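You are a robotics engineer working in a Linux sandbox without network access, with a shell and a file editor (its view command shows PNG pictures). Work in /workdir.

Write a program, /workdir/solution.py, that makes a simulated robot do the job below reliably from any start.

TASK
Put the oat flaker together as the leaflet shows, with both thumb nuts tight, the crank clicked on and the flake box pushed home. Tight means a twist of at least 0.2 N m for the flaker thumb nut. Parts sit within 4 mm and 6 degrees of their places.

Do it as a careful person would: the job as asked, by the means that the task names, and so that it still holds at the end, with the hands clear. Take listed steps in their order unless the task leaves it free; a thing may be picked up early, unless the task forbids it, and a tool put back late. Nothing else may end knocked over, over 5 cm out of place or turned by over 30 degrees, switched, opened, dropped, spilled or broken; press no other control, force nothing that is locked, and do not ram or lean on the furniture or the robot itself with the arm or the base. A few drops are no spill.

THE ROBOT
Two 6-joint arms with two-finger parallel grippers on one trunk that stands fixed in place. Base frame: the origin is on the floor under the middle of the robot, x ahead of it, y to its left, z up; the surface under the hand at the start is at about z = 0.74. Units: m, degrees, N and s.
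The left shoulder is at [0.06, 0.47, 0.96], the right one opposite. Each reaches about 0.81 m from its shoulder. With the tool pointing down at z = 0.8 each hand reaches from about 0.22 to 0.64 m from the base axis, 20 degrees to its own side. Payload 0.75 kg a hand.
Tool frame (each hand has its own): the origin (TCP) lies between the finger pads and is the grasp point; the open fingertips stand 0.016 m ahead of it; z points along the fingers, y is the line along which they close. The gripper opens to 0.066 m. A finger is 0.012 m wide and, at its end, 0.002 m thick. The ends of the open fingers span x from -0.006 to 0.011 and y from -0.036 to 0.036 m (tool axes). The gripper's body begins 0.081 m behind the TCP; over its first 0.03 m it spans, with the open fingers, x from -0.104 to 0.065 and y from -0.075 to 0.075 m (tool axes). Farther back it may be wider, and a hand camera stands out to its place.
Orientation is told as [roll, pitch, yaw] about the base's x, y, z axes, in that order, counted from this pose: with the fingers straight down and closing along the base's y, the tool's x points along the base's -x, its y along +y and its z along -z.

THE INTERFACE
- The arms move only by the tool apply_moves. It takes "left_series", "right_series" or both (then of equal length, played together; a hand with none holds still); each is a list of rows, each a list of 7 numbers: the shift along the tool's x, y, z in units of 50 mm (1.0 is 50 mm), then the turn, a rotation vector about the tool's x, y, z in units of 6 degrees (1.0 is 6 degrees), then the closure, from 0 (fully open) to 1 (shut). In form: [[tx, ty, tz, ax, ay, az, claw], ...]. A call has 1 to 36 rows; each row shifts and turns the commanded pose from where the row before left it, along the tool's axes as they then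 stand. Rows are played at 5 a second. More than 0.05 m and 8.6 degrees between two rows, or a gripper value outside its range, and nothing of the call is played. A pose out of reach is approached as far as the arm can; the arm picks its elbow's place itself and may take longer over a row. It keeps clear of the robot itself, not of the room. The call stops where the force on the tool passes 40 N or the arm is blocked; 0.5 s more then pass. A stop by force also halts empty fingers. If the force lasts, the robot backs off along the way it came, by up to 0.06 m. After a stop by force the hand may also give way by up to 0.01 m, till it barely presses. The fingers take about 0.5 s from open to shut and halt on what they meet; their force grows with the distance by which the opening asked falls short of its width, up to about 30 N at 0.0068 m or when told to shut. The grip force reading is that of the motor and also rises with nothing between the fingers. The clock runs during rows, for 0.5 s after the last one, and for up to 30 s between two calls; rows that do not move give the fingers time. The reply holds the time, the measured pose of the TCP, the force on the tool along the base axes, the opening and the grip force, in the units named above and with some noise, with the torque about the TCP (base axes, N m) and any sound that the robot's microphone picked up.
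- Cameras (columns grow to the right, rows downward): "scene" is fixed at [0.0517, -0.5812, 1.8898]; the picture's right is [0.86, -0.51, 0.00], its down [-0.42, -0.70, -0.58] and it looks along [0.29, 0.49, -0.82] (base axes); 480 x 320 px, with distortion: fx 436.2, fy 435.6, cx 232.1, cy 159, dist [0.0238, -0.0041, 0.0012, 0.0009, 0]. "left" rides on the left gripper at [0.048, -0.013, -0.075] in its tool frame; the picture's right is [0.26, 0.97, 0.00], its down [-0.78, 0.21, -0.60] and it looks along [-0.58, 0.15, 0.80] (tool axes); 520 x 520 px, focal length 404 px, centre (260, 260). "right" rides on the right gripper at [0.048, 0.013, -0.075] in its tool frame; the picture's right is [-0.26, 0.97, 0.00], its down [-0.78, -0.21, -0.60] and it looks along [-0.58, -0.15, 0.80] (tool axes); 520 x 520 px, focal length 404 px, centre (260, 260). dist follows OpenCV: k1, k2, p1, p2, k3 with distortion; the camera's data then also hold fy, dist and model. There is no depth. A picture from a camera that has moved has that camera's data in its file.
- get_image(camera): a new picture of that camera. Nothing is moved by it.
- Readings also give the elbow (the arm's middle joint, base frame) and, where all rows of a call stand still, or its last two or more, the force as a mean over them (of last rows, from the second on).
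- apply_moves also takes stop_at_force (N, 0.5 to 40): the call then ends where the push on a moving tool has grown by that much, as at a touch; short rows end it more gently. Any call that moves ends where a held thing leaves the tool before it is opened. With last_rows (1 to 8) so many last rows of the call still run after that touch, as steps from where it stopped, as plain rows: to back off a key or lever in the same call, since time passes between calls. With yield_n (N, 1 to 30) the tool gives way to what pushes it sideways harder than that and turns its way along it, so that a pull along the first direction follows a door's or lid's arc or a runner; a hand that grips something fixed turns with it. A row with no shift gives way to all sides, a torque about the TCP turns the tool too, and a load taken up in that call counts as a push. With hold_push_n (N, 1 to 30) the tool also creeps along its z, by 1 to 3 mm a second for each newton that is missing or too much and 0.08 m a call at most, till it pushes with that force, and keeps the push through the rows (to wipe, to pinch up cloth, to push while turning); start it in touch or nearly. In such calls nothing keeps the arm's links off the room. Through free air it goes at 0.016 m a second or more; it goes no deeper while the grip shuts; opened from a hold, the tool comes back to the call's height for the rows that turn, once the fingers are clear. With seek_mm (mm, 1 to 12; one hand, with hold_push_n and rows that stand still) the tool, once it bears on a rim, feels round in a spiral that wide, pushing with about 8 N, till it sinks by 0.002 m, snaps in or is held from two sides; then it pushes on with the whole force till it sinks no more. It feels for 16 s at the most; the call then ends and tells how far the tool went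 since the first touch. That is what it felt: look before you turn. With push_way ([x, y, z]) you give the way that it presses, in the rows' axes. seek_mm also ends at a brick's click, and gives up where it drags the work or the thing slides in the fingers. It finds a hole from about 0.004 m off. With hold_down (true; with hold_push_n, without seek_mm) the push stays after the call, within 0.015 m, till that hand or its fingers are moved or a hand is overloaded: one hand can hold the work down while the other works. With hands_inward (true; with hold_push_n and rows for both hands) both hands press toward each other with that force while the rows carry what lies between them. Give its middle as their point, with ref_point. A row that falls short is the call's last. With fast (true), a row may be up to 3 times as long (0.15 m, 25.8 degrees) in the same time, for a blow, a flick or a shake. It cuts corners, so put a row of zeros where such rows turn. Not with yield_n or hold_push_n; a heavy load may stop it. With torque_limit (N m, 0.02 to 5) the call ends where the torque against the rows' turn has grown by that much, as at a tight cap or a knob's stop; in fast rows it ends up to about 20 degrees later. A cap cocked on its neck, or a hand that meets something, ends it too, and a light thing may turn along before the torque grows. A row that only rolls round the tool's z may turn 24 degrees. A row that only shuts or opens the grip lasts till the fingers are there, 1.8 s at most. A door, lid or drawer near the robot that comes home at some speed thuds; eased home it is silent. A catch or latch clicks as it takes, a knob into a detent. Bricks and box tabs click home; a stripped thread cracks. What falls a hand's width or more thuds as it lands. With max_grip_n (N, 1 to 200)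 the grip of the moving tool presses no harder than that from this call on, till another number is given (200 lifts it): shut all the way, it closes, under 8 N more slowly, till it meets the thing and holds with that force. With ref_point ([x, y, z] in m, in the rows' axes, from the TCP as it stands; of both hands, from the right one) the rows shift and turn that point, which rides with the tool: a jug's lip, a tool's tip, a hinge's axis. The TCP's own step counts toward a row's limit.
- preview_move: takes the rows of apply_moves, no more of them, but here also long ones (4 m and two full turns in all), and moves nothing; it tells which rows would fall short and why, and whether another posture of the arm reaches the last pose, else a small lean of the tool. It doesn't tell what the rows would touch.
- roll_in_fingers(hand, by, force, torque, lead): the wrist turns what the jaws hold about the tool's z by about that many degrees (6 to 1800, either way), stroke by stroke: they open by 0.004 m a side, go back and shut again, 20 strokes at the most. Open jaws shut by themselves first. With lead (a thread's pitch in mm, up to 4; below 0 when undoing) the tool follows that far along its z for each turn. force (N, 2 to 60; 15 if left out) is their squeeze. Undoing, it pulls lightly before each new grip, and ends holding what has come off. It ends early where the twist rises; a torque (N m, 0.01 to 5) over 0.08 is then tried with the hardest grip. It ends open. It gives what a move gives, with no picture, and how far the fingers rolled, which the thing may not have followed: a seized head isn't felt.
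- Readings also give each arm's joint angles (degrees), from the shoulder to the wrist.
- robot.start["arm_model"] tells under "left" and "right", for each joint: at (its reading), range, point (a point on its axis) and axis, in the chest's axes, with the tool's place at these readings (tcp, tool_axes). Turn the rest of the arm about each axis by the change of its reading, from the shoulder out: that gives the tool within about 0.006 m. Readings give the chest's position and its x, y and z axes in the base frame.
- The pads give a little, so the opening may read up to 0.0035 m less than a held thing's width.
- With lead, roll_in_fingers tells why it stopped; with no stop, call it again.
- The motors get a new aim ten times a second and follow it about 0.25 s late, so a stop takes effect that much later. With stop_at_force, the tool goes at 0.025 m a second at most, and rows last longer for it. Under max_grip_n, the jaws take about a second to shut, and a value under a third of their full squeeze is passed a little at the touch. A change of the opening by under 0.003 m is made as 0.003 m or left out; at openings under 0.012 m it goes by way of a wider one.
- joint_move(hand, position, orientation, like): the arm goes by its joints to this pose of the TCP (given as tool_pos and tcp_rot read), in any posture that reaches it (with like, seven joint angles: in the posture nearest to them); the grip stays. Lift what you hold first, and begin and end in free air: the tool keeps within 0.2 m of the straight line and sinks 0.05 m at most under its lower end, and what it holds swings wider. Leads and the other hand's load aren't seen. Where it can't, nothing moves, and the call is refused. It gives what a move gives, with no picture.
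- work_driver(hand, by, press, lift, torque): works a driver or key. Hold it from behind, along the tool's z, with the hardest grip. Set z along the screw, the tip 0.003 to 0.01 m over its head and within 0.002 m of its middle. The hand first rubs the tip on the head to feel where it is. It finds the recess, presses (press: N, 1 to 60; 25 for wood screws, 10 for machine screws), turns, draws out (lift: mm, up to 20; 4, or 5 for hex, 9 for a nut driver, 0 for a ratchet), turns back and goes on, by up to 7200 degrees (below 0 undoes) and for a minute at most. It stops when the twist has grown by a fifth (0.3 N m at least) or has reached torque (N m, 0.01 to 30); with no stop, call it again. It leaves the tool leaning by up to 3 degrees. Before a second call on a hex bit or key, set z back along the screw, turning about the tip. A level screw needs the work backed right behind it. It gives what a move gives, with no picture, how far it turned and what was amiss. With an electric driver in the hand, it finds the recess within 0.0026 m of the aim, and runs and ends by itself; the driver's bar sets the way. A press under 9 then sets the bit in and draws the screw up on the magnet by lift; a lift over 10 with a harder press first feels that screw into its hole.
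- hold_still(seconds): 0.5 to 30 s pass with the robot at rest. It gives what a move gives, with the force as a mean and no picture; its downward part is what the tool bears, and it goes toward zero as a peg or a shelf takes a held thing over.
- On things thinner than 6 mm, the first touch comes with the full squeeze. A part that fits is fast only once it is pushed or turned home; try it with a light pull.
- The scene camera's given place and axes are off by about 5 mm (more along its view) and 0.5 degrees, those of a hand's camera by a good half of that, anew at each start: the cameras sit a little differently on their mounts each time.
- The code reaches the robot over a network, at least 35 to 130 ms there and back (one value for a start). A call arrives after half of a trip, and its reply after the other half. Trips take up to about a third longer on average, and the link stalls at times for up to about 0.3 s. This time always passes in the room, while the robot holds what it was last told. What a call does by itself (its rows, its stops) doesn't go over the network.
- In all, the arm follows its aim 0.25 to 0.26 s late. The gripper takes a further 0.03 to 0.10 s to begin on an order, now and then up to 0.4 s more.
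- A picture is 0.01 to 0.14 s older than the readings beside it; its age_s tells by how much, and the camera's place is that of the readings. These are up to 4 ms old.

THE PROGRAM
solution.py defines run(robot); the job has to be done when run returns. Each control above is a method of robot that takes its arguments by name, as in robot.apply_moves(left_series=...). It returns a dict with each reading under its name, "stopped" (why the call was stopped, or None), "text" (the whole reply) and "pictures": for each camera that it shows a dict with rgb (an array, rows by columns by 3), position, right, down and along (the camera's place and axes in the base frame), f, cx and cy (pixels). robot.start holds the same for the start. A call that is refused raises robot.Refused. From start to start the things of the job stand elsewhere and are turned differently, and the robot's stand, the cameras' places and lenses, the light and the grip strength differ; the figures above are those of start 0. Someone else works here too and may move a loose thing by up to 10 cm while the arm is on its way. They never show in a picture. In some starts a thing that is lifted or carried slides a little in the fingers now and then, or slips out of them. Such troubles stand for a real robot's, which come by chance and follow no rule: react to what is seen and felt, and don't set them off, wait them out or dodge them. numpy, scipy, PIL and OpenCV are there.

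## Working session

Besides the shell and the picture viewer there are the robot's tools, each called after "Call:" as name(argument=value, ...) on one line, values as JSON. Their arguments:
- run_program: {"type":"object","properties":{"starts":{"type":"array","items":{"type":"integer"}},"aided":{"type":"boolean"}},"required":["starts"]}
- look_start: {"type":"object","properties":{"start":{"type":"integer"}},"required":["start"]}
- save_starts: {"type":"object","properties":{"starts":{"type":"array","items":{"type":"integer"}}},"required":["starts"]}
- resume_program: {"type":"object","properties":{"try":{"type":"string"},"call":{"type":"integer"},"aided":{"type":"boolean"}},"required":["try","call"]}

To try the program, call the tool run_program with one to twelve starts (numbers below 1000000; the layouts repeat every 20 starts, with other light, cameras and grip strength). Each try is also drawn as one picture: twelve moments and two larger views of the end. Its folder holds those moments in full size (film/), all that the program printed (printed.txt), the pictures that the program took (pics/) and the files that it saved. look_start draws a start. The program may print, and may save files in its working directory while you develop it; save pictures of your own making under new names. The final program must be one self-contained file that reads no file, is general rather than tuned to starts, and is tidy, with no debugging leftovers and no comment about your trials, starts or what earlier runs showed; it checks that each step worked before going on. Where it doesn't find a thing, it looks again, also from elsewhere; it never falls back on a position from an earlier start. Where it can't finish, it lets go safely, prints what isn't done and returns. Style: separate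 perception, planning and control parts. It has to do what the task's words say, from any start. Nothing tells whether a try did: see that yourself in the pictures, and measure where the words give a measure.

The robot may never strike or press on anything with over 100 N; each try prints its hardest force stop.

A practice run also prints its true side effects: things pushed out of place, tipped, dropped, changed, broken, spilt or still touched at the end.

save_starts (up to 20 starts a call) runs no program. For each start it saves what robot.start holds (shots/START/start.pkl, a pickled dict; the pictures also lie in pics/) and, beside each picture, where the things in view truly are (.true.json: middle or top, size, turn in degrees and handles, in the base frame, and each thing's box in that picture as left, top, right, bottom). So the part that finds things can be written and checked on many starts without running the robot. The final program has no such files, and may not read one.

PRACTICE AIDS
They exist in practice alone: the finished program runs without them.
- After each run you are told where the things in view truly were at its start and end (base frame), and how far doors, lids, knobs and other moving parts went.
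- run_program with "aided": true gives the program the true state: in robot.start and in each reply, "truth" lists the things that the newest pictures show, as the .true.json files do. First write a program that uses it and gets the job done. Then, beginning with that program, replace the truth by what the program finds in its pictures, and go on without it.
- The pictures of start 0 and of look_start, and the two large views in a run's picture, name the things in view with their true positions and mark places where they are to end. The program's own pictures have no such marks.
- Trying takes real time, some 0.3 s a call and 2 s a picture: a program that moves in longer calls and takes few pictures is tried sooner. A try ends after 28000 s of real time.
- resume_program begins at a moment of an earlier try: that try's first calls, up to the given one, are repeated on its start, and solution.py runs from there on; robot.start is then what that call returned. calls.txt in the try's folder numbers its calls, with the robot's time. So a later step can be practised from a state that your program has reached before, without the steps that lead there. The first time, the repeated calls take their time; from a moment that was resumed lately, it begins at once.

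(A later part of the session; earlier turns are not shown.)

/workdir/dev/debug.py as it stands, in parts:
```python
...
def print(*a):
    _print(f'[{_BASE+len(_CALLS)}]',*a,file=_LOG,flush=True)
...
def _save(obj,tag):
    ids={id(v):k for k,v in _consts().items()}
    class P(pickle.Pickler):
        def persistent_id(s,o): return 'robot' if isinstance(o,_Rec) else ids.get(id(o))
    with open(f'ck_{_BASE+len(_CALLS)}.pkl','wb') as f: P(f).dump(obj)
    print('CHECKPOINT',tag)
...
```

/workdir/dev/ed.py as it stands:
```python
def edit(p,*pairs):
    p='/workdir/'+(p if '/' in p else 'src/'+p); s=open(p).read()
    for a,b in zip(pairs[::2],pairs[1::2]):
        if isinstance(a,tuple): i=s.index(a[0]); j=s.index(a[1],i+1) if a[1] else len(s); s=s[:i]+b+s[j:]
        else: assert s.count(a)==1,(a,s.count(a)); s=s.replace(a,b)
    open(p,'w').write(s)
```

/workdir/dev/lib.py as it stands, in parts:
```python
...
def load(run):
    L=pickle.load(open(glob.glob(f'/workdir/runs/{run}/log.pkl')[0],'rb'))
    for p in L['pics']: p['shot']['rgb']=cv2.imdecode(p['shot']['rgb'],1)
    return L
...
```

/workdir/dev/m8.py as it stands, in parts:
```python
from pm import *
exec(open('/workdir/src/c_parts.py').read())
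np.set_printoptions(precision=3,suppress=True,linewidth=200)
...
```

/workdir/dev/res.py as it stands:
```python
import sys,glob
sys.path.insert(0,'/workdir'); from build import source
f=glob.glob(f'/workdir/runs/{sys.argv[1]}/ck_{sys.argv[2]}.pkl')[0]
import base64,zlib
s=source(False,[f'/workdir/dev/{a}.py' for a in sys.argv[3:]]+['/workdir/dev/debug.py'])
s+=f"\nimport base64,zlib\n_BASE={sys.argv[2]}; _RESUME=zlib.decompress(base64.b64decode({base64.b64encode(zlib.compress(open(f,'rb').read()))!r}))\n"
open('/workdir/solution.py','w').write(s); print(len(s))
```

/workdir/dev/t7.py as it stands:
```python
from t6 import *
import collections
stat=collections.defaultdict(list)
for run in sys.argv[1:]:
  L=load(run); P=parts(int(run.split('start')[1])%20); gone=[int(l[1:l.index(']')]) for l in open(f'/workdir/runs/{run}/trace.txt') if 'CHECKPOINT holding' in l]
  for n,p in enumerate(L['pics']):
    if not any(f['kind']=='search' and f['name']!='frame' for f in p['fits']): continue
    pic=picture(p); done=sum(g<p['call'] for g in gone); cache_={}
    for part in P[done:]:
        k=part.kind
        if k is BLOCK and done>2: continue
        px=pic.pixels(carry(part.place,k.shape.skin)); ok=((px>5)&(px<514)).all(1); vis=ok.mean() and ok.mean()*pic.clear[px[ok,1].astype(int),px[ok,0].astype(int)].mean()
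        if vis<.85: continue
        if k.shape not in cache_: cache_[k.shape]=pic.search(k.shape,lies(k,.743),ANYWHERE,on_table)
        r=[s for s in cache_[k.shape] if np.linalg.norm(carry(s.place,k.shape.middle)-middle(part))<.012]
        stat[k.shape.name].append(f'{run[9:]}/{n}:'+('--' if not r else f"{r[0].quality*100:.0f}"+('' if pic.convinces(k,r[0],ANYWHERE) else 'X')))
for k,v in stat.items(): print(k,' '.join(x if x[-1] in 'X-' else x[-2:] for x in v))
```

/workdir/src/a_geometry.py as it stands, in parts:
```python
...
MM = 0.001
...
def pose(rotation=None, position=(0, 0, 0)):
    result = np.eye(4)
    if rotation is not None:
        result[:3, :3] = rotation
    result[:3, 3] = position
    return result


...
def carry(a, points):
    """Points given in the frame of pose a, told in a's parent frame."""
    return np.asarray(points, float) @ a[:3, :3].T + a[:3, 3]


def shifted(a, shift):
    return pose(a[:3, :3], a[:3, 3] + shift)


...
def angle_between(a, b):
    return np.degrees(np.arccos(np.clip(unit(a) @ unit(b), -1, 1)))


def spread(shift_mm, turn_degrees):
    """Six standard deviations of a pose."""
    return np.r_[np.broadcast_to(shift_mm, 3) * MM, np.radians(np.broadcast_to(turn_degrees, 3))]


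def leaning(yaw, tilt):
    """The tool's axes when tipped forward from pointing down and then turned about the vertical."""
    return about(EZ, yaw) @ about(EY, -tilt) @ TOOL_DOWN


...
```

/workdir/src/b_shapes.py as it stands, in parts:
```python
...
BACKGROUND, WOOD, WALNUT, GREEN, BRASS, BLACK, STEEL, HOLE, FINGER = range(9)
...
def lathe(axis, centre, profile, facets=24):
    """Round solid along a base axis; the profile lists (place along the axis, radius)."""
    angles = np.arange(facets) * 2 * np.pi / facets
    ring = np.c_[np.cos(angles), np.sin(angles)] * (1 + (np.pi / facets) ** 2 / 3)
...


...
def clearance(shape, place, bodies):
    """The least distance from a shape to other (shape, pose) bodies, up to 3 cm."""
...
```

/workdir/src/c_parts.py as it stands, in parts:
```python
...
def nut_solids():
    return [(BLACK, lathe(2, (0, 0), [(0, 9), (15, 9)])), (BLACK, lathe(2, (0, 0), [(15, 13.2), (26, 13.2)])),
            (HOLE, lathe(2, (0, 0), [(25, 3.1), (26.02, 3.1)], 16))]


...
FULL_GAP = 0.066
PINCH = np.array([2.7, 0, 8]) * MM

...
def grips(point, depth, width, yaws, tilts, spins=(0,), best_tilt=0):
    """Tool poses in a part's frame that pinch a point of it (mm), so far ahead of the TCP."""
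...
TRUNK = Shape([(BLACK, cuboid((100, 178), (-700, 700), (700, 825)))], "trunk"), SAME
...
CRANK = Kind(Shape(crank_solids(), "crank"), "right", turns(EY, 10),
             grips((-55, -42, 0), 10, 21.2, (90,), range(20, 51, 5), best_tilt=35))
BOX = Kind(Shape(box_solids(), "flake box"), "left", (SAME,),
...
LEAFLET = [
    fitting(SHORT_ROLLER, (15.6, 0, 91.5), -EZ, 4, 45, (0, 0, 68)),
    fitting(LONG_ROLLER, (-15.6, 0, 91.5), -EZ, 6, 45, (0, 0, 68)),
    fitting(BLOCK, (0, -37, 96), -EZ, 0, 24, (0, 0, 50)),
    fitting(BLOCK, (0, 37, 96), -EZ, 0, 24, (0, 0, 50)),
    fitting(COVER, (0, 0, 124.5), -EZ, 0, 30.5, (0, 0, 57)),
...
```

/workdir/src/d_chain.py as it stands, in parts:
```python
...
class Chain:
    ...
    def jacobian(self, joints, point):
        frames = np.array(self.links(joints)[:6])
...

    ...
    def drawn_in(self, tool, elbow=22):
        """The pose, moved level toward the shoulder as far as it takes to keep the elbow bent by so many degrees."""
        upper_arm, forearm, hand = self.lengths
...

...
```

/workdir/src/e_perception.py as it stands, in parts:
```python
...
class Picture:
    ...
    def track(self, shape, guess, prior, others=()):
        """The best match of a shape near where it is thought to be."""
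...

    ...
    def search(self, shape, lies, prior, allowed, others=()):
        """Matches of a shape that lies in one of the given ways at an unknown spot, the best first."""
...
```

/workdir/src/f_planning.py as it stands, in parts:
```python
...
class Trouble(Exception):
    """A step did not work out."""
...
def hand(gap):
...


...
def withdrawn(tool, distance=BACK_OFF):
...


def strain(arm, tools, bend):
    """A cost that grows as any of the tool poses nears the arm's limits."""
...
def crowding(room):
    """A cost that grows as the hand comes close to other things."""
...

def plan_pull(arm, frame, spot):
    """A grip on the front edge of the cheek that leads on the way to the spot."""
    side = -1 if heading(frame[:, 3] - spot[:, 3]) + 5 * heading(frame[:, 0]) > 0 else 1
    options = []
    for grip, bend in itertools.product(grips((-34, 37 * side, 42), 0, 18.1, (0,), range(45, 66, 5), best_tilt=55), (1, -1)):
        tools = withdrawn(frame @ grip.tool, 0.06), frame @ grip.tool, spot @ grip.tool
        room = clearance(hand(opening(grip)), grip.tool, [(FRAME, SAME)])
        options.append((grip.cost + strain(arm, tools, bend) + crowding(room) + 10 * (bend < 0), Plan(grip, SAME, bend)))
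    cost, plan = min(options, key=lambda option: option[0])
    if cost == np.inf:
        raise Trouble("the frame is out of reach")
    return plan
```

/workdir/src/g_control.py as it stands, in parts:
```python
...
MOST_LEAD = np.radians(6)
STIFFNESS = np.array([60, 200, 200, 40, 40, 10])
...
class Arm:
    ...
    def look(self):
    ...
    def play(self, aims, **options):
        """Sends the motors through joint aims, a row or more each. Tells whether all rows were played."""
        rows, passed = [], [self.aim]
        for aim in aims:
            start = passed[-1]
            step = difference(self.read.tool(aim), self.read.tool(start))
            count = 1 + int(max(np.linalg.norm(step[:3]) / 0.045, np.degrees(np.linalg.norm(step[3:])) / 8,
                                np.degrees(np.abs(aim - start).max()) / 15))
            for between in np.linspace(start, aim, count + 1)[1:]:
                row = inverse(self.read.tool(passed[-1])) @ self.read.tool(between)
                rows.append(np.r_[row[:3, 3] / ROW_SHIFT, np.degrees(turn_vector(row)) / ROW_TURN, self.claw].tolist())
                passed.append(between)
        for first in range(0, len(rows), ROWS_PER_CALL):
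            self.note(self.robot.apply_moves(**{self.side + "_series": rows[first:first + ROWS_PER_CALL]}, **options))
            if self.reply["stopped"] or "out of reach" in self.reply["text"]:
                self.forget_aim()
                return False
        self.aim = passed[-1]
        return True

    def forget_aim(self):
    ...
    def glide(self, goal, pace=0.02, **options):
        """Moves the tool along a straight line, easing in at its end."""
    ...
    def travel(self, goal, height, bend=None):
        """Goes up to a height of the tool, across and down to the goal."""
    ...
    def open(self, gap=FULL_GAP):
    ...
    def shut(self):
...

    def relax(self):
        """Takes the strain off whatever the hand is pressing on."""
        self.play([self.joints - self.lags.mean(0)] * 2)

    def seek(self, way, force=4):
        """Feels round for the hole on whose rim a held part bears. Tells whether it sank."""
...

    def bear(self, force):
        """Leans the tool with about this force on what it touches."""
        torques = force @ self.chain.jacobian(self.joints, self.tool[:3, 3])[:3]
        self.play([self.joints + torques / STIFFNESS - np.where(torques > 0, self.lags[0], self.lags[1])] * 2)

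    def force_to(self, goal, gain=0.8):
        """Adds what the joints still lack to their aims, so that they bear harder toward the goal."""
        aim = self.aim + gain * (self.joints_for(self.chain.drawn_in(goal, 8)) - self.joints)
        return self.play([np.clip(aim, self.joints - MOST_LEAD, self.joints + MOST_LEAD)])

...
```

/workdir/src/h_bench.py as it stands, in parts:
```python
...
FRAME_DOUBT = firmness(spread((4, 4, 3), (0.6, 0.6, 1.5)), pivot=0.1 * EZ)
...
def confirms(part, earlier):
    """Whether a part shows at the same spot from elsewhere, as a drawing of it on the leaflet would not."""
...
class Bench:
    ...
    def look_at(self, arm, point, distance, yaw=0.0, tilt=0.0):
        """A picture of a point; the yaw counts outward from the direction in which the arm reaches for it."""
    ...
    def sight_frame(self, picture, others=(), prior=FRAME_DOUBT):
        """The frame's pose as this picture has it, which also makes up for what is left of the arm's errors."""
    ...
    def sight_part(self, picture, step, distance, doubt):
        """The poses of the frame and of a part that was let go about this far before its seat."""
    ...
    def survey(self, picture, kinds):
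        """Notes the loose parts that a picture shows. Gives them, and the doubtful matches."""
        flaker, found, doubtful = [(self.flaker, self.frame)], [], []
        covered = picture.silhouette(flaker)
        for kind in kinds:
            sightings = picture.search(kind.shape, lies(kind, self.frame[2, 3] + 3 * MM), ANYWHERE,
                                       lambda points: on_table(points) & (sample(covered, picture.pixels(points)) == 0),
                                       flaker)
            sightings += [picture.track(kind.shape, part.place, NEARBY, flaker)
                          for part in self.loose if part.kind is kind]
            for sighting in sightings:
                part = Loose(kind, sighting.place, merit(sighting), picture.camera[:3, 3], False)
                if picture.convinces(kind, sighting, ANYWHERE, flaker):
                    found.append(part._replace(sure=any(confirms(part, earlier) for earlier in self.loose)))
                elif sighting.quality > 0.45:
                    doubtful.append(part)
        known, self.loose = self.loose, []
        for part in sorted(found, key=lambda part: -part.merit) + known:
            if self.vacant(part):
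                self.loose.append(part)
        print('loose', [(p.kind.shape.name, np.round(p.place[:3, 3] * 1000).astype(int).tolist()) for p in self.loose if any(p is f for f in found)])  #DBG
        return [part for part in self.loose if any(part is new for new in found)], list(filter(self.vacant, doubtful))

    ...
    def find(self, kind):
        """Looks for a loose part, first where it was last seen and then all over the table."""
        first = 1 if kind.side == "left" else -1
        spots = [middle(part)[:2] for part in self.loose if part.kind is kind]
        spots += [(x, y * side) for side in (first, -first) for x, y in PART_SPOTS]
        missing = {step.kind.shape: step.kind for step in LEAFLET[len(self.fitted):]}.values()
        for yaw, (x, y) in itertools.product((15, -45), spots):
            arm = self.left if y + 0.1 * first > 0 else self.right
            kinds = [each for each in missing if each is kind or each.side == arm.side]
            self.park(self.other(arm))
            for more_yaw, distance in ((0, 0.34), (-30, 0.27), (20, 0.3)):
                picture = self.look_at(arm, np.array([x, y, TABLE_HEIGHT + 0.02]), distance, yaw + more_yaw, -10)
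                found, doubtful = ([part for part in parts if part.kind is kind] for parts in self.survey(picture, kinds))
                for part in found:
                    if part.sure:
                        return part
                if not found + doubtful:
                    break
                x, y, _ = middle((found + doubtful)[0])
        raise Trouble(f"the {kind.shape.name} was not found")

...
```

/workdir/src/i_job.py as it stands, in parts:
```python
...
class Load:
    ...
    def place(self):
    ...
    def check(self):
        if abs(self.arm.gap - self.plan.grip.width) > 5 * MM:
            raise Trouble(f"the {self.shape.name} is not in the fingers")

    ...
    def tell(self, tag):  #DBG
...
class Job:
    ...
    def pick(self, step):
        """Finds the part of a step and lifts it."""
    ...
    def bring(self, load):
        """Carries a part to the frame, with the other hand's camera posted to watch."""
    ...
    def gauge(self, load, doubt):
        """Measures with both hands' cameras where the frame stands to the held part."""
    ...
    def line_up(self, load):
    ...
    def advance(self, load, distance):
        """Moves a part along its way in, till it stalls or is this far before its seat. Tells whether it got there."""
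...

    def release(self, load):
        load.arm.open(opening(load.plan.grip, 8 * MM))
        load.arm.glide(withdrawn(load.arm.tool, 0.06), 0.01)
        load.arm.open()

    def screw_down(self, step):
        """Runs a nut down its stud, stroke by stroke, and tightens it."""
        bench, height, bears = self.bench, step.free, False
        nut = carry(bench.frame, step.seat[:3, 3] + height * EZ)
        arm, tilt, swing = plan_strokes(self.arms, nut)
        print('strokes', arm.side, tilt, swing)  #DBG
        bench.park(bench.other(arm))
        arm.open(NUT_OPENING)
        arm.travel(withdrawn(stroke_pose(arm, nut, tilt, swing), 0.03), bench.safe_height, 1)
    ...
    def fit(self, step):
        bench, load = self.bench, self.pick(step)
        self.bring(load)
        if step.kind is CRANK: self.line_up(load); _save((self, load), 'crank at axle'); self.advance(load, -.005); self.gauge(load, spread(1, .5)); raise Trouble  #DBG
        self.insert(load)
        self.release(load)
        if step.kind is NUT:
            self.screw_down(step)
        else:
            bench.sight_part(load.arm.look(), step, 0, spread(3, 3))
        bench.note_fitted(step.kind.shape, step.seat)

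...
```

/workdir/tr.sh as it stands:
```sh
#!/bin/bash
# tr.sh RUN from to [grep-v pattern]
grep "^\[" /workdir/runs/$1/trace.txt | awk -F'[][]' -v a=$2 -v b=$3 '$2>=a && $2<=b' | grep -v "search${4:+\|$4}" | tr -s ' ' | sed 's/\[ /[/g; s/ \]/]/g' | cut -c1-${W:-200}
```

```bash
cd /workdir && cat dev/mont.py && python - <<'E'
import cv2,numpy as np
ims=[cv2.imread(f'runs/025_start5/ov/{n}.jpg') for n in (126,127,128)]
e=cv2.imread('runs/025_start5/film/11_1131s.png'); print(e.shape)
e=cv2.resize(e,(780,520))
cv2.imwrite('tmp/a.jpg',np.vstack([np.hstack(ims[:2]),np.hstack([ims[2],e[:,130:650]])]))
E
grep -n -i "crank" -A2 tmp/truth.txt | head; python -c "
import json
d=json.load(open('shots/0/pics/000_scene.true.json')) if __import__('os').path.exists('shots/0/pics/000_scene.true.json') else None
print(json.dumps(d)[:3000])"; ls shots/0 shots/0/pics
```

```text
import sys, pickle, cv2, numpy as np
def montage(ims, cols, path, labels=None):
    h=max(i.shape[0] for i in ims); w=max(i.shape[1] for i in ims); out=[]
    for k,im in enumerate(ims):
        o=np.zeros((h,w,3),np.uint8); o[:im.shape[0],:im.shape[1]]=im
        if labels: cv2.putText(o,str(labels[k]),(4,14),0,0.45,(0,0,0),3); cv2.putText(o,str(labels[k]),(4,14),0,0.45,(0,255,255),1)
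        out.append(o)
    while len(out)%cols: out.append(out[0]*0)
    cv2.imwrite(path,np.vstack([np.hstack(out[r:r+cols]) for r in range(0,len(out),cols)]))
if __name__=='__main__':
    L=pickle.load(open(sys.argv[1]+'/log.pkl','rb')); idx=[int(a) for a in sys.argv[3:]]
    montage([L[i]['pic']['rgb'][::-1,::-1,::-1].copy() if L[i]['cam']!='scene' else L[i]['pic']['rgb'][:,:,::-1] for i in idx],int(sys.argv[2]),'/workdir/tmp/a.png',[f"{i} {L[i]['tag']}" for i in idx])
(400, 640, 3)
187:crank
188-   0 [0.408, -0.189, 0.755] [0.077, 0.022, 0.074] 168.0 90 [0.744, 0.766] {}
189-   1 [0.378, -0.258, 0.755] [0.077, 0.022, 0.074] 173.0 90 [0.744, 0.766] {}
{"time_s": 0.0, "things": [{"name": "short-axle roller", "centre": [0.58, -0.209, 0.759], "size": [0.03, 0.03, 0.092], "yaw": -150.0, "tilt": 90, "foot_top_z": [0.744, 0.774], "box": [318, 209, 336, 238]}, {"name": "long-axle roller", "centre": [0.514, -0.21, 0.759], "size": [0.03, 0.03, 0.122], "yaw": 145.0, "tilt": 90, "foot_top_z": [0.744, 0.774], "box": [297, 215, 318, 254]}, {"name": "bearing block", "centre": [0.404, 0.248, 0.758], "size": [0.025, 0.056, 0.029], "yaw": -75.0, "tilt": 0, "foot_top_z": [0.744, 0.772], "box": [189, 130, 203, 147]}, {"name": "bearing block", "centre": [0.387, 0.311, 0.758], "size": [0.025, 0.056, 0.029], "yaw": -75.0, "tilt": 0, "foot_top_z": [0.744, 0.772], "box": [176, 120, 194, 136]}, {"name": "flaker cover", "centre": [0.49, 0.294, 0.755], "size": [0.092, 0.1, 0.022], "yaw": -75.0, "tilt": 0, "foot_top_z": [0.744, 0.766], "box": [195, 107, 216, 130]}, {"name": "hopper", "centre": [0.595, 0.311, 0.78], "size": [0.058, 0.088, 0.072], "yaw": 15.0, "tilt": 0, "foot_top_z": [0.744, 0.816], "box": [224, 83, 254, 110]}, {"name": "flake box", "centre": [0.477, 0.392, 0.77], "size": [0.054,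 0.122, 0.052], "yaw": -75.0, "tilt": 0, "foot_top_z": [0.744, 0.796], "box": [183, 85, 215, 117]}, {"name": "flaker thumb nut", "centre": [0.4, -0.262, 0.757], "size": [0.027, 0.026, 0.026], "yaw": -102.0, "tilt": 0, "foot_top_z": [0.744, 0.77], "box": [280, 262, 291, 275]}, {"name": "flaker thumb nut", "centre": [0.346, -0.25, 0.757], "size": [0.027, 0.026, 0.026], "yaw": -102.0, "tilt": 0, "foot_top_z": [0.744, 0.77], "box": [261, 269, 272, 281]}, {"name": "crank", "centre": [0.408, -0.189, 0.755], "size": [0.077, 0.022, 0.074], "yaw": 168.0, "tilt": 90, "foot_top_z": [0.744, 0.766], "box": [259, 230, 284, 262]}, {"name": "oat flaker frame", "centre": [0.525, 0.03, 0.817], "size": [0.16, 0.132, 0.155], "yaw": -90.0, "tilt": 0, "foot_top_z": [0.74, 0.895], "box": [241, 134, 297, 203]}, {"name": "flaker parts tray", "centre": [0.485, 0.332, 0.745], "size": [0.21, 0.3, 0.011], "yaw": -75.0, "tilt": 0, "foot_top_z": [0.74, 0.751], "box": [157, 80, 258, 157]}, {"name": "flaker fittings tray", "centre": [0.466, -0.215, 0.745], "size": [0.21, 0.3, 0.011], "yaw": -102.0, "tilt": 0, "foot_top_z": [0.74, 0.751], "box": [237, 201, 359, 296]}]}
shots/0:
pics
start.pkl

shots/0/pics:
000_left.json
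000_left.png
000_left.true.json
000_right.json
000_right.png
000_right.true.json
000_scene.json
000_scene.png
000_scene.true.json
```

View /workdir/tmp/a.jpg

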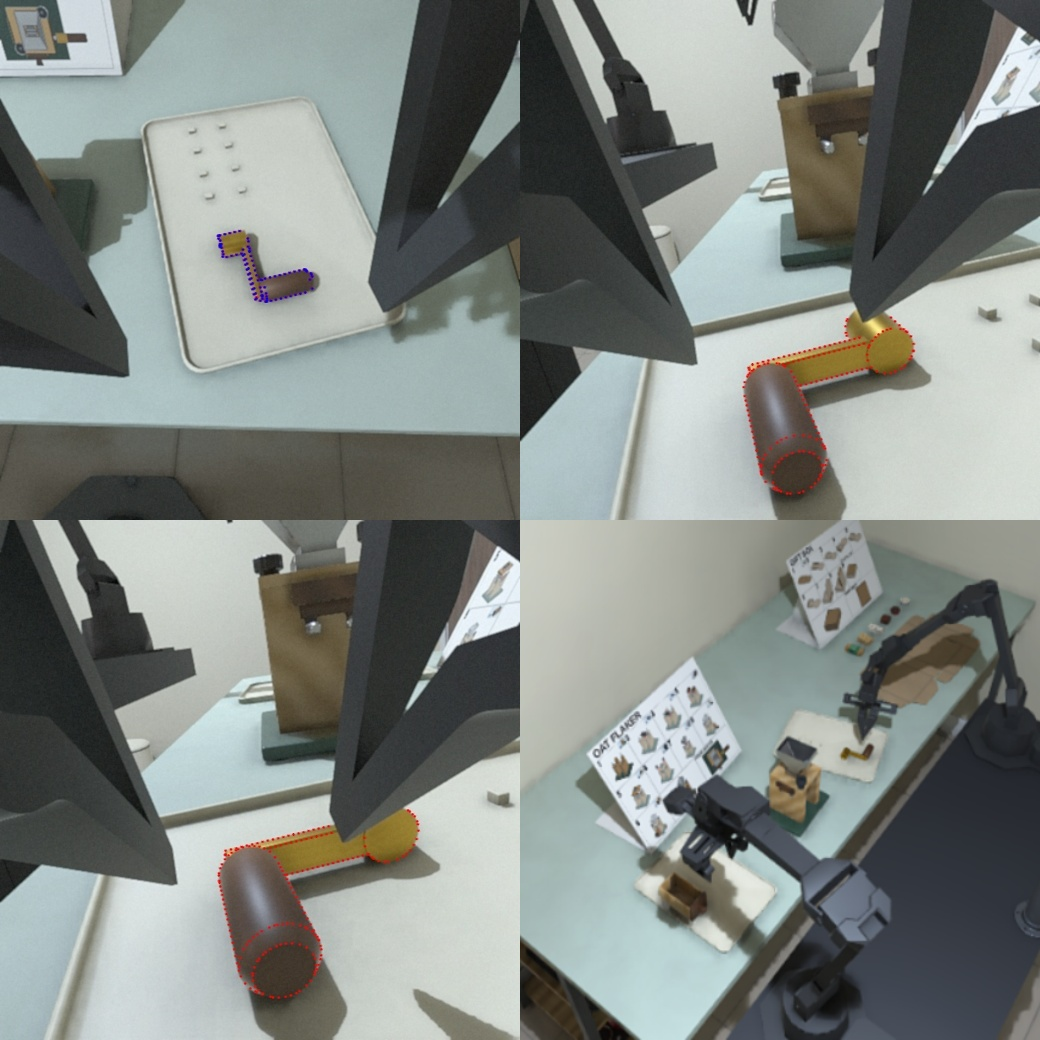

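```bash
cd /workdir && grep -n "roller\|loose" runs/025_start0/trace.txt | cut -c1-220 | head -20; for r in 021_start15 021_start9 021_start3 021_start10 025_start1 025_start4 025_start5 025_start6 025_start7; do echo $r $(grep "search short roller" runs/$r/trace.txt | awk '{print $6,$7}' | tr '\n' ' '); done; grep -h ">>" runs/02[15]*/trace.txt | sed 's/^\[[0-9]*\] *//; s/[0-9.]\+/N/g' | cut -c1-160 | sort | uniq -c | sort -rn | head -20
```

```text
24:[80] CHECKPOINT fit short roller
25:[82]   pic24 search short roller q0.54 s43 at [ 512.4 -200.2  758.1] 167.6 
26:[82]   pic24 search long roller q0.55 s51 at [ 512.3 -200.3  758.2] -12.3 
29:[82] loose [('crank', [439, -163, 753]), ('long roller', [512, -200, 758]), ('thumb nut', [396, -266, 743]), ('thumb nut', [342, -254, 742]), ('short roller', [744, -95, 758])]
30:[84]   pic25 search short roller q0.55 s41 at [ 576.9 -214.1  757.7] 167.9 
31:[84]   pic25 track short roller q0.45 s20 at [743.3 -90.2 757.6] 110.3 [-0.3  4.6  0.   0.  -0.   4.8]
32:[84]   pic25 search long roller q0.69 s27 at [ 513.7 -199.8  757.6] -12.0 
33:[84]   pic25 track long roller q0.63 s28 at [ 513.6 -199.8  758.2] -12.1 [ 1.3  0.5  0.1  0.  -0.   0.2]
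39:[84] loose [('short roller', [577, -214, 758]), ('short roller', [743, -90, 758])]
65:<run_path>.Trouble: no way to hold the short roller was found
021_start15 q0.65 s32 q0.55 s43 q0.64 s7 q0.29 s12 q0.45 s12 q0.62 s50 q0.58 s49 q0.55 s42 q0.21 s11 q0.69 s48 q0.22 s8 q0.34 s16 q0.41 s18 q0.41 s10 q0.31 s26 q0.43 s34 q0.65 s54
021_start9 q0.75 s50
021_start3 q0.36 s12 q0.47 s19 q0.33 s25 q0.40 s16 q0.67 s60
021_start10 q0.53 s36 q0.00 s0 q0.00 s0 q0.00 s0 q0.59 s52
025_start1 q0.63 s45 q0.64 s55
025_start4 q0.51 s18 q0.64 s47 q0.71 s53 q0.51 s19 q0.36 s18 q0.40 s20
025_start5 q0.64 s44 q0.49 s35
025_start6 q0.67 s51 q0.69 s58
025_start7 q0.63 s32 q0.67 s59 q0.51 s41
      5 >> apply_moves the left tool went since the first touch: [-N, N, -N] / stopped in row N (left hand): it sank and bears again, or is held from two sides; the com
      2 >> apply_moves stopped in row N (left hand): the torque grew by the amount asked; the commanded pose is now the measured one
      1 >> apply_moves the right tool went since the first touch: [-N, N, -N] / stopped in row N (right hand): it sank and bears again, or is held from two sides; the c
      1 >> apply_moves the left tool went since the first touch: [N, N, -N] / stopped in row N (left hand): it sank and bears again, or is held from two sides; the comm
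      1 >> apply_moves the left tool went since the first touch: [-N, -N, -N] / stopped in row N (left hand): it sank and bears again, or is held from two sides; the co
      1 >> apply_moves stopped in row N (right hand): the torque grew by the amount asked; the commanded pose is now the measured one
      1 >> apply_moves stopped in row N (right hand): the held thing left the tool; the commanded pose is now the measured one
```

```bash
cd /workdir
python - <<'E'
from dev.ed import edit
edit('c_parts.py',
 "grips((-55, -42, 0), 10, 21.2, (90,), range(20, 51, 5), best_tilt=35))","grips((-23, -22, 0), 9, 5.5, (0,), range(-10, 31, 5), best_tilt=10))",
 "return [(BLACK, lathe(2, (0, 0), [(0, 9), (15, 9)])), (BLACK, lathe(2, (0, 0), [(15, 13.2), (26, 13.2)])),",
 "return [(STEEL, lathe(2, (0, 0), [(0, 9), (15, 9)])), (STEEL, lathe(2, (0, 0), [(15, 12.9), (26, 12.9)])),")
edit('g_control.py',
 ('    def bear(self','    def force_to'),
'''    def bear(self, force, point):
        """Leans the hand with about this force on what it touches at a point."""
        torques = force @ self.chain.jacobian(self.joints, point)[:3]
        lead = np.clip(torques / STIFFNESS, -MOST_LEAD, MOST_LEAD)
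        self.play([self.joints + lead - np.where(torques > 0, self.lags[0], self.lags[1])] * 2)

''',"(60, 200, 200, 40, 40, 10)".replace('(','[').replace(')',']'),"[60, 200, 200, 70, 70, 10]")
E
cat > dev/ex11.py <<'E'
def experiment(job,load):
    step=LEAFLET[8]; bench=job.bench
    load=job.pick(step); job.bring(load); job.line_up(load); arm=load.arm
    _save((job,load),'crank at axle')
    job.advance(load,-.005); job.gauge(load,spread(1.5,.5))
    if load.distance>.016:
        arm.seek(load.way); job.advance(load,-.005); job.gauge(load,spread(1.5,.5))
    _save((job,load),'crank on axle')
    for f in (4,7,10,13,16,19):
        arm.bear(f*load.way,load.place[:3,3]); load.tell(f'bear {f}'); print(arm.moment,arm.gap)
        p=job.left.look(); p.track(bench.flaker,bench.frame,FRAME_DOUBT)
        if 'click' in arm.reply['text']: break
    arm.relax(); job.gauge(load,spread(1.5,.5))
    job.release(load)
    bench.sight_part(arm.look(),step._replace(seat=step.seat@load.plan.twin),0,spread(3,(3,20,3)))
    for yaw in (0,40): 
        bench.look_at(arm,carry(bench.frame,step.seat[:3,3]),.2,yaw,25)
E
cd dev && python t6.py "[8,9]" 4; python t7.py 025_start0 025_start1 025_start4 025_start5 025_start6 025_start7 021_start15 021_start9 021_start3 021_start10 | grep nut; cd .. && python dev/res.py 025_start5 585 ex11
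```

```text
plan crank cost 76 bend 1 pick z [ 0.25 -0.04 -0.97] x170 m31 put z [ 0.82  0.   -0.57] x180 m25 room [2.8, 6.4]
plan flake box cost 33 bend -1 pick z [ 0.64  0.   -0.77] x180 m14 put z [ 0.64  0.   -0.77] x180 m32 room [12.9, 5.3]
plan crank cost 76 bend 1 pick z [ 0.25 -0.07 -0.97] x164 m25 put z [ 0.82 -0.07 -0.57] x175 m31 room [2.8, 6.4]
plan flake box cost 23 bend 1 pick z [ 0.64  0.   -0.77] x180 m9 put z [ 0.64 -0.06 -0.77] x175 m26 room [12.9, 5.3]
plan crank cost 76 bend 1 pick z [ 0.26  0.   -0.97] x180 m22 put z [ 0.82  0.06 -0.57] x-176 m32 room [2.8, 6.4]
plan flake box cost 35 bend 1 pick z [ 0.64 -0.01 -0.77] x179 m7 put z [ 0.64  0.04 -0.77] x-176 m24 room [12.9, 5.3]
plan crank cost 76 bend 1 pick z [ 0.25 -0.06 -0.97] x167 m27 put z [ 0.81  0.11 -0.57] x-172 m32 room [2.8, 6.4]
plan flake box cost 55 bend 1 pick z [ 0.64  0.08 -0.77] x-173 m3 put z [ 0.64  0.09 -0.77] x-172 m23 room [12.9, 5.3]
thumb nut 80 80 83 71 78 78 79 72 73 86 80 88 77 86 81 77 82 85 75 79 5/98:-- 73 80 79 79 77 84 72 82 81 80 84 77 71 81 79 85 83 84 75 84 78 81 65 79 81 77 76 74 81 83 74 76 82 75 76 67 72 71 81 77 80 73 75 73
141419
```

Call:
resume_program(try="025_start5", call=585)

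```text
start 5: the program ran to its end; ended at 1129 s after 17 calls; force stops 0; side effects: none; picture: runs/026_start5/film.png
truly, at the start (base frame, m): short-axle roller middle [0.58, -0.199, 0.759], turned -121.0 degrees; long-axle roller middle [0.522, -0.232, 0.759], turned 174.0 degrees; bearing block middle [0.371, 0.27, 0.758], turned -90.0 degrees; bearing block middle [0.371, 0.335, 0.758], turned -90.0 degrees; flaker cover middle [0.466, 0.291, 0.755], turned -90.0 degrees; hopper middle [0.571, 0.279, 0.78], turned 0.0 degrees; flake box middle [0.479, 0.389, 0.77], turned -90.0 degrees; flaker thumb nut middle [0.447, -0.332, 0.757], turned -74.0 degrees; flaker thumb nut middle [0.394, -0.348, 0.757], turned -74.0 degrees; crank middle [0.419, -0.264, 0.755], turned -164.0 degrees; flaker parts tray middle [0.471, 0.329, 0.745], turned -90.0 degrees; oat flaker frame middle [0.525, 0.08, 0.817], turned -90.0 degrees; flaker fittings tray middle [0.483, -0.259, 0.745], turned -74.0 degrees
truly, at the end (base frame, m): bearing block middle [0.439, 0.031, 0.851], turned -86.0 degrees; bearing block middle [0.445, -0.044, 0.851], turned -86.0 degrees; flaker cover middle [0.441, -0.007, 0.876], turned -86.0 degrees; hopper middle [0.441, -0.008, 0.909], turned 96.0 degrees; flake box middle [0.479, 0.389, 0.77], turned -90.0 degrees; flaker thumb nut middle [0.483, -0.041, 0.886], turned 31.0 degrees; flaker thumb nut middle [0.4, 0.028, 0.886], turned -2.0 degrees; crank middle [0.443, -0.262, 0.755], turned -173.0 degrees; flaker fittings tray middle [0.485, -0.259, 0.745], turned -74.0 degrees; oat flaker frame middle [0.442, -0.007, 0.817], turned -86.0 degrees; brown gift box lid flap middle [0.465, -0.539, 0.741], turned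 to 0.0 degrees (shut 90.0, open 0.0); flaker parts tray middle [0.471, 0.329, 0.745], turned -90.0 degrees; brown gift box left lid wing middle [0.365, -0.632, 0.741], turned to 0.0 degrees (shut 90.0, open 0.0); brown gift box lid middle [0.465, -0.635, 0.741], turned to 0.0 degrees (shut 90.0, open 0.0); brown gift box right lid wing middle [0.565, -0.632, 0.741], turned to 0.0 degrees (shut 90.0, open 0.0)
truly, parts that move: brown gift box lid flap turns from 90 (shut) to 0 (open) degrees: 0 at the start, 0 to 0 on the way, 0 at the end; brown gift box left lid wing turns from 90 (shut) to 0 (open) degrees: 0 at the start, 0 to 0 on the way, 0 at the end; brown gift box lid turns from 90 (shut) to 0 (open) degrees: 0 at the start, 0 to 0 on the way, 0 at the end; brown gift box left back ear turns from 90 (shut) to 0 (open) degrees: 0 at the start, 0 to 0 on the way, 0 at the end; brown gift box right lid wing turns from 90 (shut) to 0 (open) degrees: 0 at the start, 0 to 0 on the way, 0 at the end
<run_path>.Trouble: the crank is not in the fingers
real 22s cpu 2s pics 4
```

```bash
cd /workdir && ./tr.sh 026_start5 585 700; cat > dev/calls.py <<'E'
from lib import *
L=load(sys.argv[1]); s=sys.argv[2]; base=int(open(f'/workdir/runs/{sys.argv[1]}/trace.txt').readline().split(']')[0][1:]); base=base-1 if 'resume' in open(f'/workdir/runs/{sys.argv[1]}/trace.txt').read(400) else 0
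for i,(n,kw,r) in enumerate(L['calls']):
    if int(sys.argv[3])<=i+1+base<=int(sys.argv[4]) and s+'_tool_pos' in r: print(i+1+base,n[:5],len(kw.get(s+'_series',[])),r['t'],np.round(np.array(r[s+'_tool_pos'])*1000,1),r[s+'_ft_force'],r[s+'_moment'],r[s+'_finger_gap'],r[s+'_gripper_force'])
E
cd dev; python calls.py 026_start5 right 593 610; python calls.py 025_start5 right 594 610; cat ov.py; python ov.py 026_start5 2 3
```

```text
[586] resume drift [-0.35 0.05 -0.1 0. -0.01 -0.09] 0.0661
[586] resume drift [-0.43 0.03 0.05 0.11 0.01 0.01] 0.0658
[591] pic0 track crank q0.66 s67 at [429.5 -222.7 753.3] 16.1 [-0.5 -0.6 -0.1 -0.1 -0. -0.]
[591] loose [('crank', [429, -223, 753])]
[591] plan crank cost 76 bend 1 pick z [0.25 0.07 -0.97] x-164 m10 put z [0.82 0.06 -0.57] x-176 m33 room [2.8, 6.4]
[595] pic1 track crank q0.63 s128 at [429.1 -223.9 753.7] 16.2 [-0.3 -1.1 0.2 -0.1 -0.3 0.2]
[597] pic2 track crank q0.56 s133 at [428.7 -223.7 754.4] 16.3 [-0.4 0.2 0.7 0.1 -0. 0.1]
[599] at grip [-1.04 0.65 -0.53 0.3 -0.11 0.35]
[601] >> apply_moves stopped in row 9 (right hand): the held thing left the tool; the commanded pose is now the measured one
[602] Traceback (most recent call last):
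593 apply 6 1117.1 [ 398.7 -249.3 1008.7] [0.1, 0.1, 1.2] [-0.03, 0.09, -0.03] 0.0278 0.1
594 apply 9 1119.6 [ 399.9 -249.1  833.9] [0.3, 0.4, 1.8] [-0.06, 0.1, -0.04] 0.0278 0.1
596 apply 8 1122.2 [ 408.1 -247.4  801.9] [-1.9, -1.6, 1.6] [-0.04, 0.08, -0.03] 0.0278 0.0
598 apply 8 1124.7 [ 415.1 -245.1  767.2] [-1.6, -2.4, 0.7] [-0.07, 0.09, -0.01] 0.0278 0.0
599 apply 2 1125.7 [ 416.8 -245.4  767.1] [-1.9, 0.3, 1.4] [-0.07, 0.06, -0.03] 0.0278 0.2
600 apply 1 1126.8 [ 418.4 -244.5  767.9] [-0.8, -0.5, 1.6] [-0.12, 0.07, -0.07] 0.0052 33.3
601 apply 9 1128.9 [ 417.1 -244.3  815.6] [0.9, -0.4, -2.2] [0.06, -0.1, 0.04] 0.0 25.5
595 apply 8 1125.2 [ 402.3 -301.5  795.2] [-0.5, 0.5, 0.2] [0.04, 0.03, 0.04] 0.0429 0.0
597 apply 8 1127.8 [ 396.6 -284.   764.9] [0.5, -0.4, 1.3] [0.02, 0.06, 0.11] 0.0429 0.0
598 apply 1 1128.8 [ 396.4 -284.1  764.5] [-0.2, -0.6, 2.1] [-0.12, 0.04, 0.05] 0.0203 33.3
599 apply 9 1131.0 [ 396.5 -282.1  813.8] [-0.5, 0.7, -2.2] [-0.02, -0.07, -0.05] 0.0 25.4
import sys,cv2,glob
from mont import montage
run=glob.glob('/workdir/runs/'+sys.argv[1])[0]; idx=sys.argv[2:]
k=520 if len(idx)<=6 else 390
montage([cv2.resize(cv2.imread(f'{run}/ov/{i}.jpg'),(k,k),interpolation=cv2.INTER_AREA) for i in idx],min(len(idx),3 if k==520 else 4),'/workdir/tmp/a.jpg',idx)[ WARN:0@0.012] global loadsave.cpp:275 findDecoder imread_('/workdir/runs/026_start5/ov/3.jpg'): can't open/read file: check file path/integrity
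Traceback (most recent call last):
  File "/workdir/dev/ov.py", line 5, in <module>
    montage([cv2.resize(cv2.imread(f'{run}/ov/{i}.jpg'),(k,k),interpolation=cv2.INTER_AREA) for i in idx],min(len(idx),3 if k==520 else 4),'/workdir/tmp/a.jpg',idx)
             ~~~~~~~~~~^^^^^^^^^^^^^^^^^^^^^^^^^^^^^^^^^^^^^^^^^^^^^^^^^^^^^^^^^^^^^^^^^^^^
cv2.error: OpenCV(4.12.0) /io/opencv/modules/imgproc/src/resize.cpp:4208: error: (-215:Assertion failed) !ssize.empty() in function 'resize'
```

View /workdir/tmp/a.jpg

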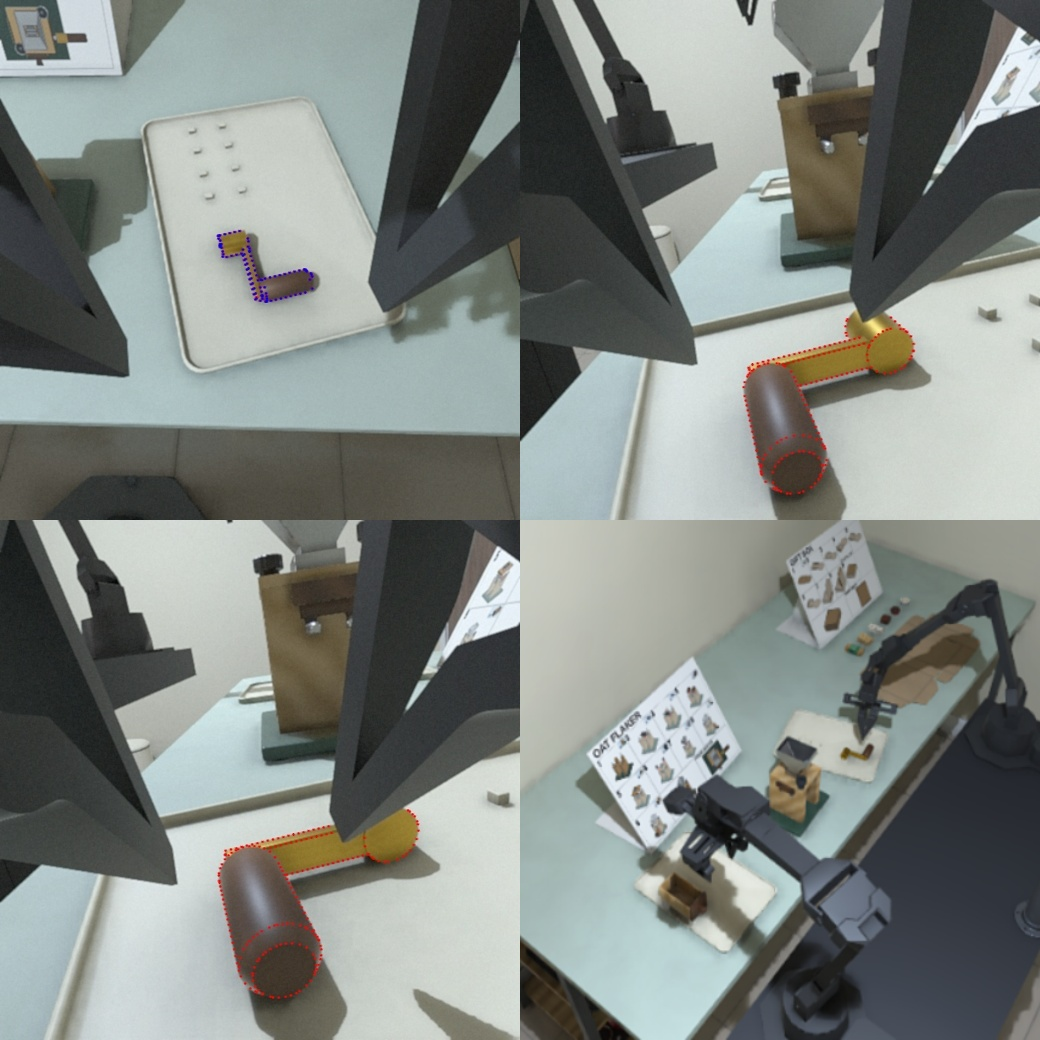

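```bash
cd /workdir
cat > dev/qs.py <<'E'
import sys,re,glob,collections,numpy as np
S=collections.defaultdict(list)
for f in sum((glob.glob(f'/workdir/runs/{a}/trace.txt') for a in sys.argv[1:]),[]):
    L=open(f).read().split('\n')
    for i,l in enumerate(L):
        if re.match(r'\[\d+\]\s+held',l):
            m=re.search(r'track (.*) q([\d.]+) s(\d+)',L[i-1])
            if m: S['held',m[1],'first' if 'CHECKPOINT' in L[i+1] else 'later'].append((float(m[2]),int(m[3]),float(l.split('gap')[1])*1000))
        if 'at grip' in l:
            for k in (1,2):
                m=re.search(r'track (.*) q([\d.]+) s(\d+)',L[i-k])
                if m: S['pick',m[1],k].append((float(m[2]),int(m[3]),0))
for k,v in sorted(S.items(),key=str):
    v=np.array(v); print(k,len(v),'q',np.round(np.percentile(v[:,0],[0,10,50]),2),'s',np.percentile(v[:,1],[0,50]),*(('gap',v[:,2].min().round(1),v[:,2].max().round(1)) if v[:,2].any() else ()))
E
python dev/qs.py "021_*" "025_*"
```

```text
('held', 'bearing block', 'first') 18 q [0.34 0.37 0.54] s [ 84.  139.5] gap 24.1 24.3
('held', 'bearing block', 'later') 60 q [0.25 0.34 0.44] s [ 42.  105.5] gap 24.1 24.3
('held', 'cover', 'first') 9 q [0.51 0.54 0.62] s [297. 359.] gap 39.4 45.4
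('held', 'cover', 'later') 27 q [0.55 0.55 0.61] s [264. 351.] gap 39.4 45.4
('held', 'hopper', 'first') 1 q [0.64 0.64 0.64] s [368. 368.] gap 57.4 57.4
('held', 'hopper', 'later') 4 q [0.64 0.64 0.65] s [361. 365.] gap 57.4 57.4
('held', 'long roller', 'first') 9 q [0.67 0.69 0.78] s [119. 147.] gap 29.2 29.4
('held', 'long roller', 'later') 28 q [0.44 0.45 0.7 ] s [ 32. 108.] gap 29.2 29.4
('held', 'short roller', 'first') 9 q [0.61 0.67 0.72] s [102. 143.] gap 29.2 29.4
('held', 'short roller', 'later') 27 q [0.53 0.56 0.63] s [ 71. 118.] gap 29.2 29.4
('held', 'thumb nut', 'first') 7 q [0.54 0.57 0.61] s [56. 72.] gap 24.8 25.9
('held', 'thumb nut', 'later') 21 q [0.58 0.59 0.64] s [63. 70.] gap 24.8 25.9
('pick', 'bearing block', 1) 18 q [0.41 0.51 0.62] s [103. 134.]
('pick', 'bearing block', 2) 18 q [0.45 0.55 0.6 ] s [ 99. 116.]
('pick', 'cover', 1) 9 q [0.54 0.6  0.7 ] s [292. 362.]
('pick', 'cover', 2) 9 q [0.56 0.62 0.7 ] s [251. 308.]
('pick', 'crank', 1) 1 q [0.65 0.65 0.65] s [126. 126.]
('pick', 'crank', 2) 1 q [0.69 0.69 0.69] s [126. 126.]
('pick', 'hopper', 1) 1 q [0.75 0.75 0.75] s [309. 309.]
('pick', 'hopper', 2) 1 q [0.76 0.76 0.76] s [254. 254.]
('pick', 'long roller', 1) 9 q [0.69 0.71 0.75] s [119. 127.]
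('pick', 'long roller', 2) 9 q [0.66 0.72 0.74] s [ 91. 100.]
('pick', 'short roller', 1) 9 q [0.67 0.69 0.78] s [ 94. 130.]
('pick', 'short roller', 2) 9 q [0.7  0.72 0.78] s [ 77. 100.]
('pick', 'thumb nut', 1) 7 q [0.49 0.5  0.55] s [49. 55.]
('pick', 'thumb nut', 2) 7 q [0.51 0.52 0.59] s [41. 47.]
```

```bash
cd /workdir && python - <<'E'
from dev.ed import edit
edit('b_shapes.py',"PINCH = np.array([2.7, 0, 8]) * MM","PINCH = np.array([2.7, 0, 8]) * MM") if False else None
edit('c_parts.py',"PINCH = np.array([2.7, 0, 8]) * MM","PINCH, FINGERTIP = np.array([(2.7, 0, 8), (3.3, 0, 15.8)]) * MM")
edit('g_control.py',
'''                self.forget_aim()
                return False
''','''                self.forget_aim()
                if "left the tool" in self.reply["text"]:
                    raise Trouble(f"a part slipped out of the {self.side} hand")
                return False
''',
'''    def relax(self):''','''    def let_go(self, room=8 * MM):
        """Opens the fingers a little, backs away and opens them fully."""
        self.open(self.gap + room)
        self.glide(self.chain.drawn_in(withdrawn(self.tool, 0.06), 8), 0.01)
        self.open()

    def relax(self):''')
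edit('f_planning.py','''def plan_pull(''','''def plan_touch(arm, frame, point, way, bodies):
    """A tool pose on the frame in which the shut fingertips push a point, pointing as nearly as they can that way."""
    options = []
    for yaw, tilt, bend in itertools.product(range(-90, 91, 15), range(30, 71, 5), (1, -1)):
        tool = pose(leaning(yaw, tilt), point - leaning(yaw, tilt) @ FINGERTIP)
        near, far = (frame @ shifted(tool, -way * distance) for distance in (8 * MM, 0.06))
        cost = angle_between(tool[:3, 2], way) + strain(arm, (near, far), bend) + 15 * (bend < 0)
        if cost < 120:
            cost += crowding(clearance(hand(0), near, bodies)) + crowding(clearance(hand(0), far, [TRUNK]))
            options.append((cost, tool, bend))
    if not options:
        raise Trouble("the flaker is out of reach")
    return min(options, key=lambda option: option[0])[1:]


def plan_pull(''')
edit('i_job.py',
"if abs(self.arm.gap - self.plan.grip.width) > 5 * MM:","if abs(self.arm.gap - self.plan.grip.width) > 4 * MM:",
('    def release(','    def screw_down'),'''    def set_against(self, arm, point, way, distance):
        """Puts the shut fingertips this far before a point of the flaker. Gives the tool pose that touches it."""
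        bench = self.bench
        touch, bend = plan_touch(arm, bench.frame, point, way, [(bench.flaker, bench.frame)])
        print('touch', touch[:3, 2], bend)  #DBG
        arm.travel(bench.frame @ shifted(touch, -way * (distance + 0.015)), bench.safe_height, bend)
        frame = bench.sight_frame(arm.look())
        arm.shut()
        arm.glide(frame @ shifted(touch, -way * distance), 0.004, free=False)
        return frame @ touch

''',"self.release(load)","load.arm.let_go()")
edit('h_bench.py',
'''                for part in found:
                    if part.sure:
                        return part
''','''                if found and found[0].sure:
                    return found[0]
''',
'''                    found.append(part._replace(sure=any(confirms(part, earlier) for earlier in self.loose)))
''','''                    sure = sighting.quality > 0.5 and any(confirms(part, earlier) for earlier in self.loose)
                    found.append(part._replace(sure=sure))
''')
E
cat > dev/ex11.py <<'E'
def experiment(job,load):
    step=LEAFLET[8]; bench=job.bench
    for _ in range(3):
        try: load=job.pick(step); break
        except Trouble as e: print(e); job.right.open()
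    job.bring(load); job.line_up(load); arm=load.arm
    _save((job,load),'crank at axle')
    job.advance(load,-.005); job.gauge(load,spread(1.5,.5))
    if load.distance>.016:
        arm.seek(load.way); job.advance(load,-.005); job.gauge(load,spread(1.5,.5))
    _save((job,load),'crank on axle')
    for f in (4,7,10,13,16,19):
        arm.bear(f*load.way,load.place[:3,3]); load.tell(f'bear {f}'); print(arm.moment,arm.gap)
        p=job.left.look(); p.track(bench.flaker,bench.frame,FRAME_DOUBT)
        if 'click' in arm.reply['text']: break
    arm.relax(); job.gauge(load,spread(1.5,.5))
    arm.let_go()
    bench.sight_part(arm.look(),step._replace(seat=step.seat@load.plan.twin),0,spread(3,(3,20,3)))
    for yaw in (0,40): 
        bench.look_at(arm,carry(bench.frame,step.seat[:3,3]),.2,yaw,25)
E
python dev/res.py 025_start5 585 ex11
```

```text
143256
```

Call:
resume_program(try="025_start5", call=585)

```text
start 5: the program ran to its end; ended at 1184 s after 56 calls; force stops 0; side effects: flaker crank is still touched; picture: runs/027_start5/film.png
truly, at the start (base frame, m): short-axle roller middle [0.58, -0.199, 0.759], turned -121.0 degrees; long-axle roller middle [0.522, -0.232, 0.759], turned 174.0 degrees; bearing block middle [0.371, 0.27, 0.758], turned -90.0 degrees; bearing block middle [0.371, 0.335, 0.758], turned -90.0 degrees; flaker cover middle [0.466, 0.291, 0.755], turned -90.0 degrees; hopper middle [0.571, 0.279, 0.78], turned 0.0 degrees; flake box middle [0.479, 0.389, 0.77], turned -90.0 degrees; flaker thumb nut middle [0.447, -0.332, 0.757], turned -74.0 degrees; flaker thumb nut middle [0.394, -0.348, 0.757], turned -74.0 degrees; crank middle [0.419, -0.264, 0.755], turned -164.0 degrees; flaker parts tray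 middle [0.471, 0.329, 0.745], turned -90.0 degrees; oat flaker frame middle [0.525, 0.08, 0.817], turned -90.0 degrees; flaker fittings tray middle [0.483, -0.259, 0.745], turned -74.0 degrees
truly, at the end (base frame, m): short-axle roller middle [0.451, 0.019, 0.832], turned -1.0 degrees; long-axle roller middle [0.42, 0.008, 0.832], turned 0.0 degrees; bearing block middle [0.436, 0.059, 0.851], turned -91.0 degrees; flaker cover middle [0.435, 0.021, 0.876], turned -91.0 degrees; hopper middle [0.435, 0.02, 0.909], turned 90.0 degrees; flake box middle [0.479, 0.389, 0.77], turned -90.0 degrees; flaker thumb nut middle [0.397, 0.058, 0.886], turned -7.0 degrees; crank middle [0.399, -0.072, 0.815], turned -180.0 degrees; oat flaker frame middle [0.436, 0.021, 0.817], turned -91.0 degrees; flaker fittings tray middle [0.485, -0.259, 0.745], turned -74.0 degrees; flaker parts tray middle [0.471, 0.329, 0.745], turned -90.0 degrees; flaker leaflet middle [0.761, 0.137, 0.873], turned -85.0 degrees
truly, parts that move: brown gift box lid flap turns from 90 (shut) to 0 (open) degrees: 0 at the start, 0 to 0 on the way, 0 at the end; brown gift box left lid wing turns from 90 (shut) to 0 (open) degrees: 0 at the start, 0 to 0 on the way, 0 at the end; brown gift box lid turns from 90 (shut) to 0 (open) degrees: 0 at the start, 0 to 0 on the way, 0 at the end; brown gift box right lid wing turns from 90 (shut) to 0 (open) degrees: 0 at the start, 0 to 0 on the way, 0 at the end
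<run_path>.Trouble: the crank could not be seen at the frame
real 158s cpu 10s pics 18
```

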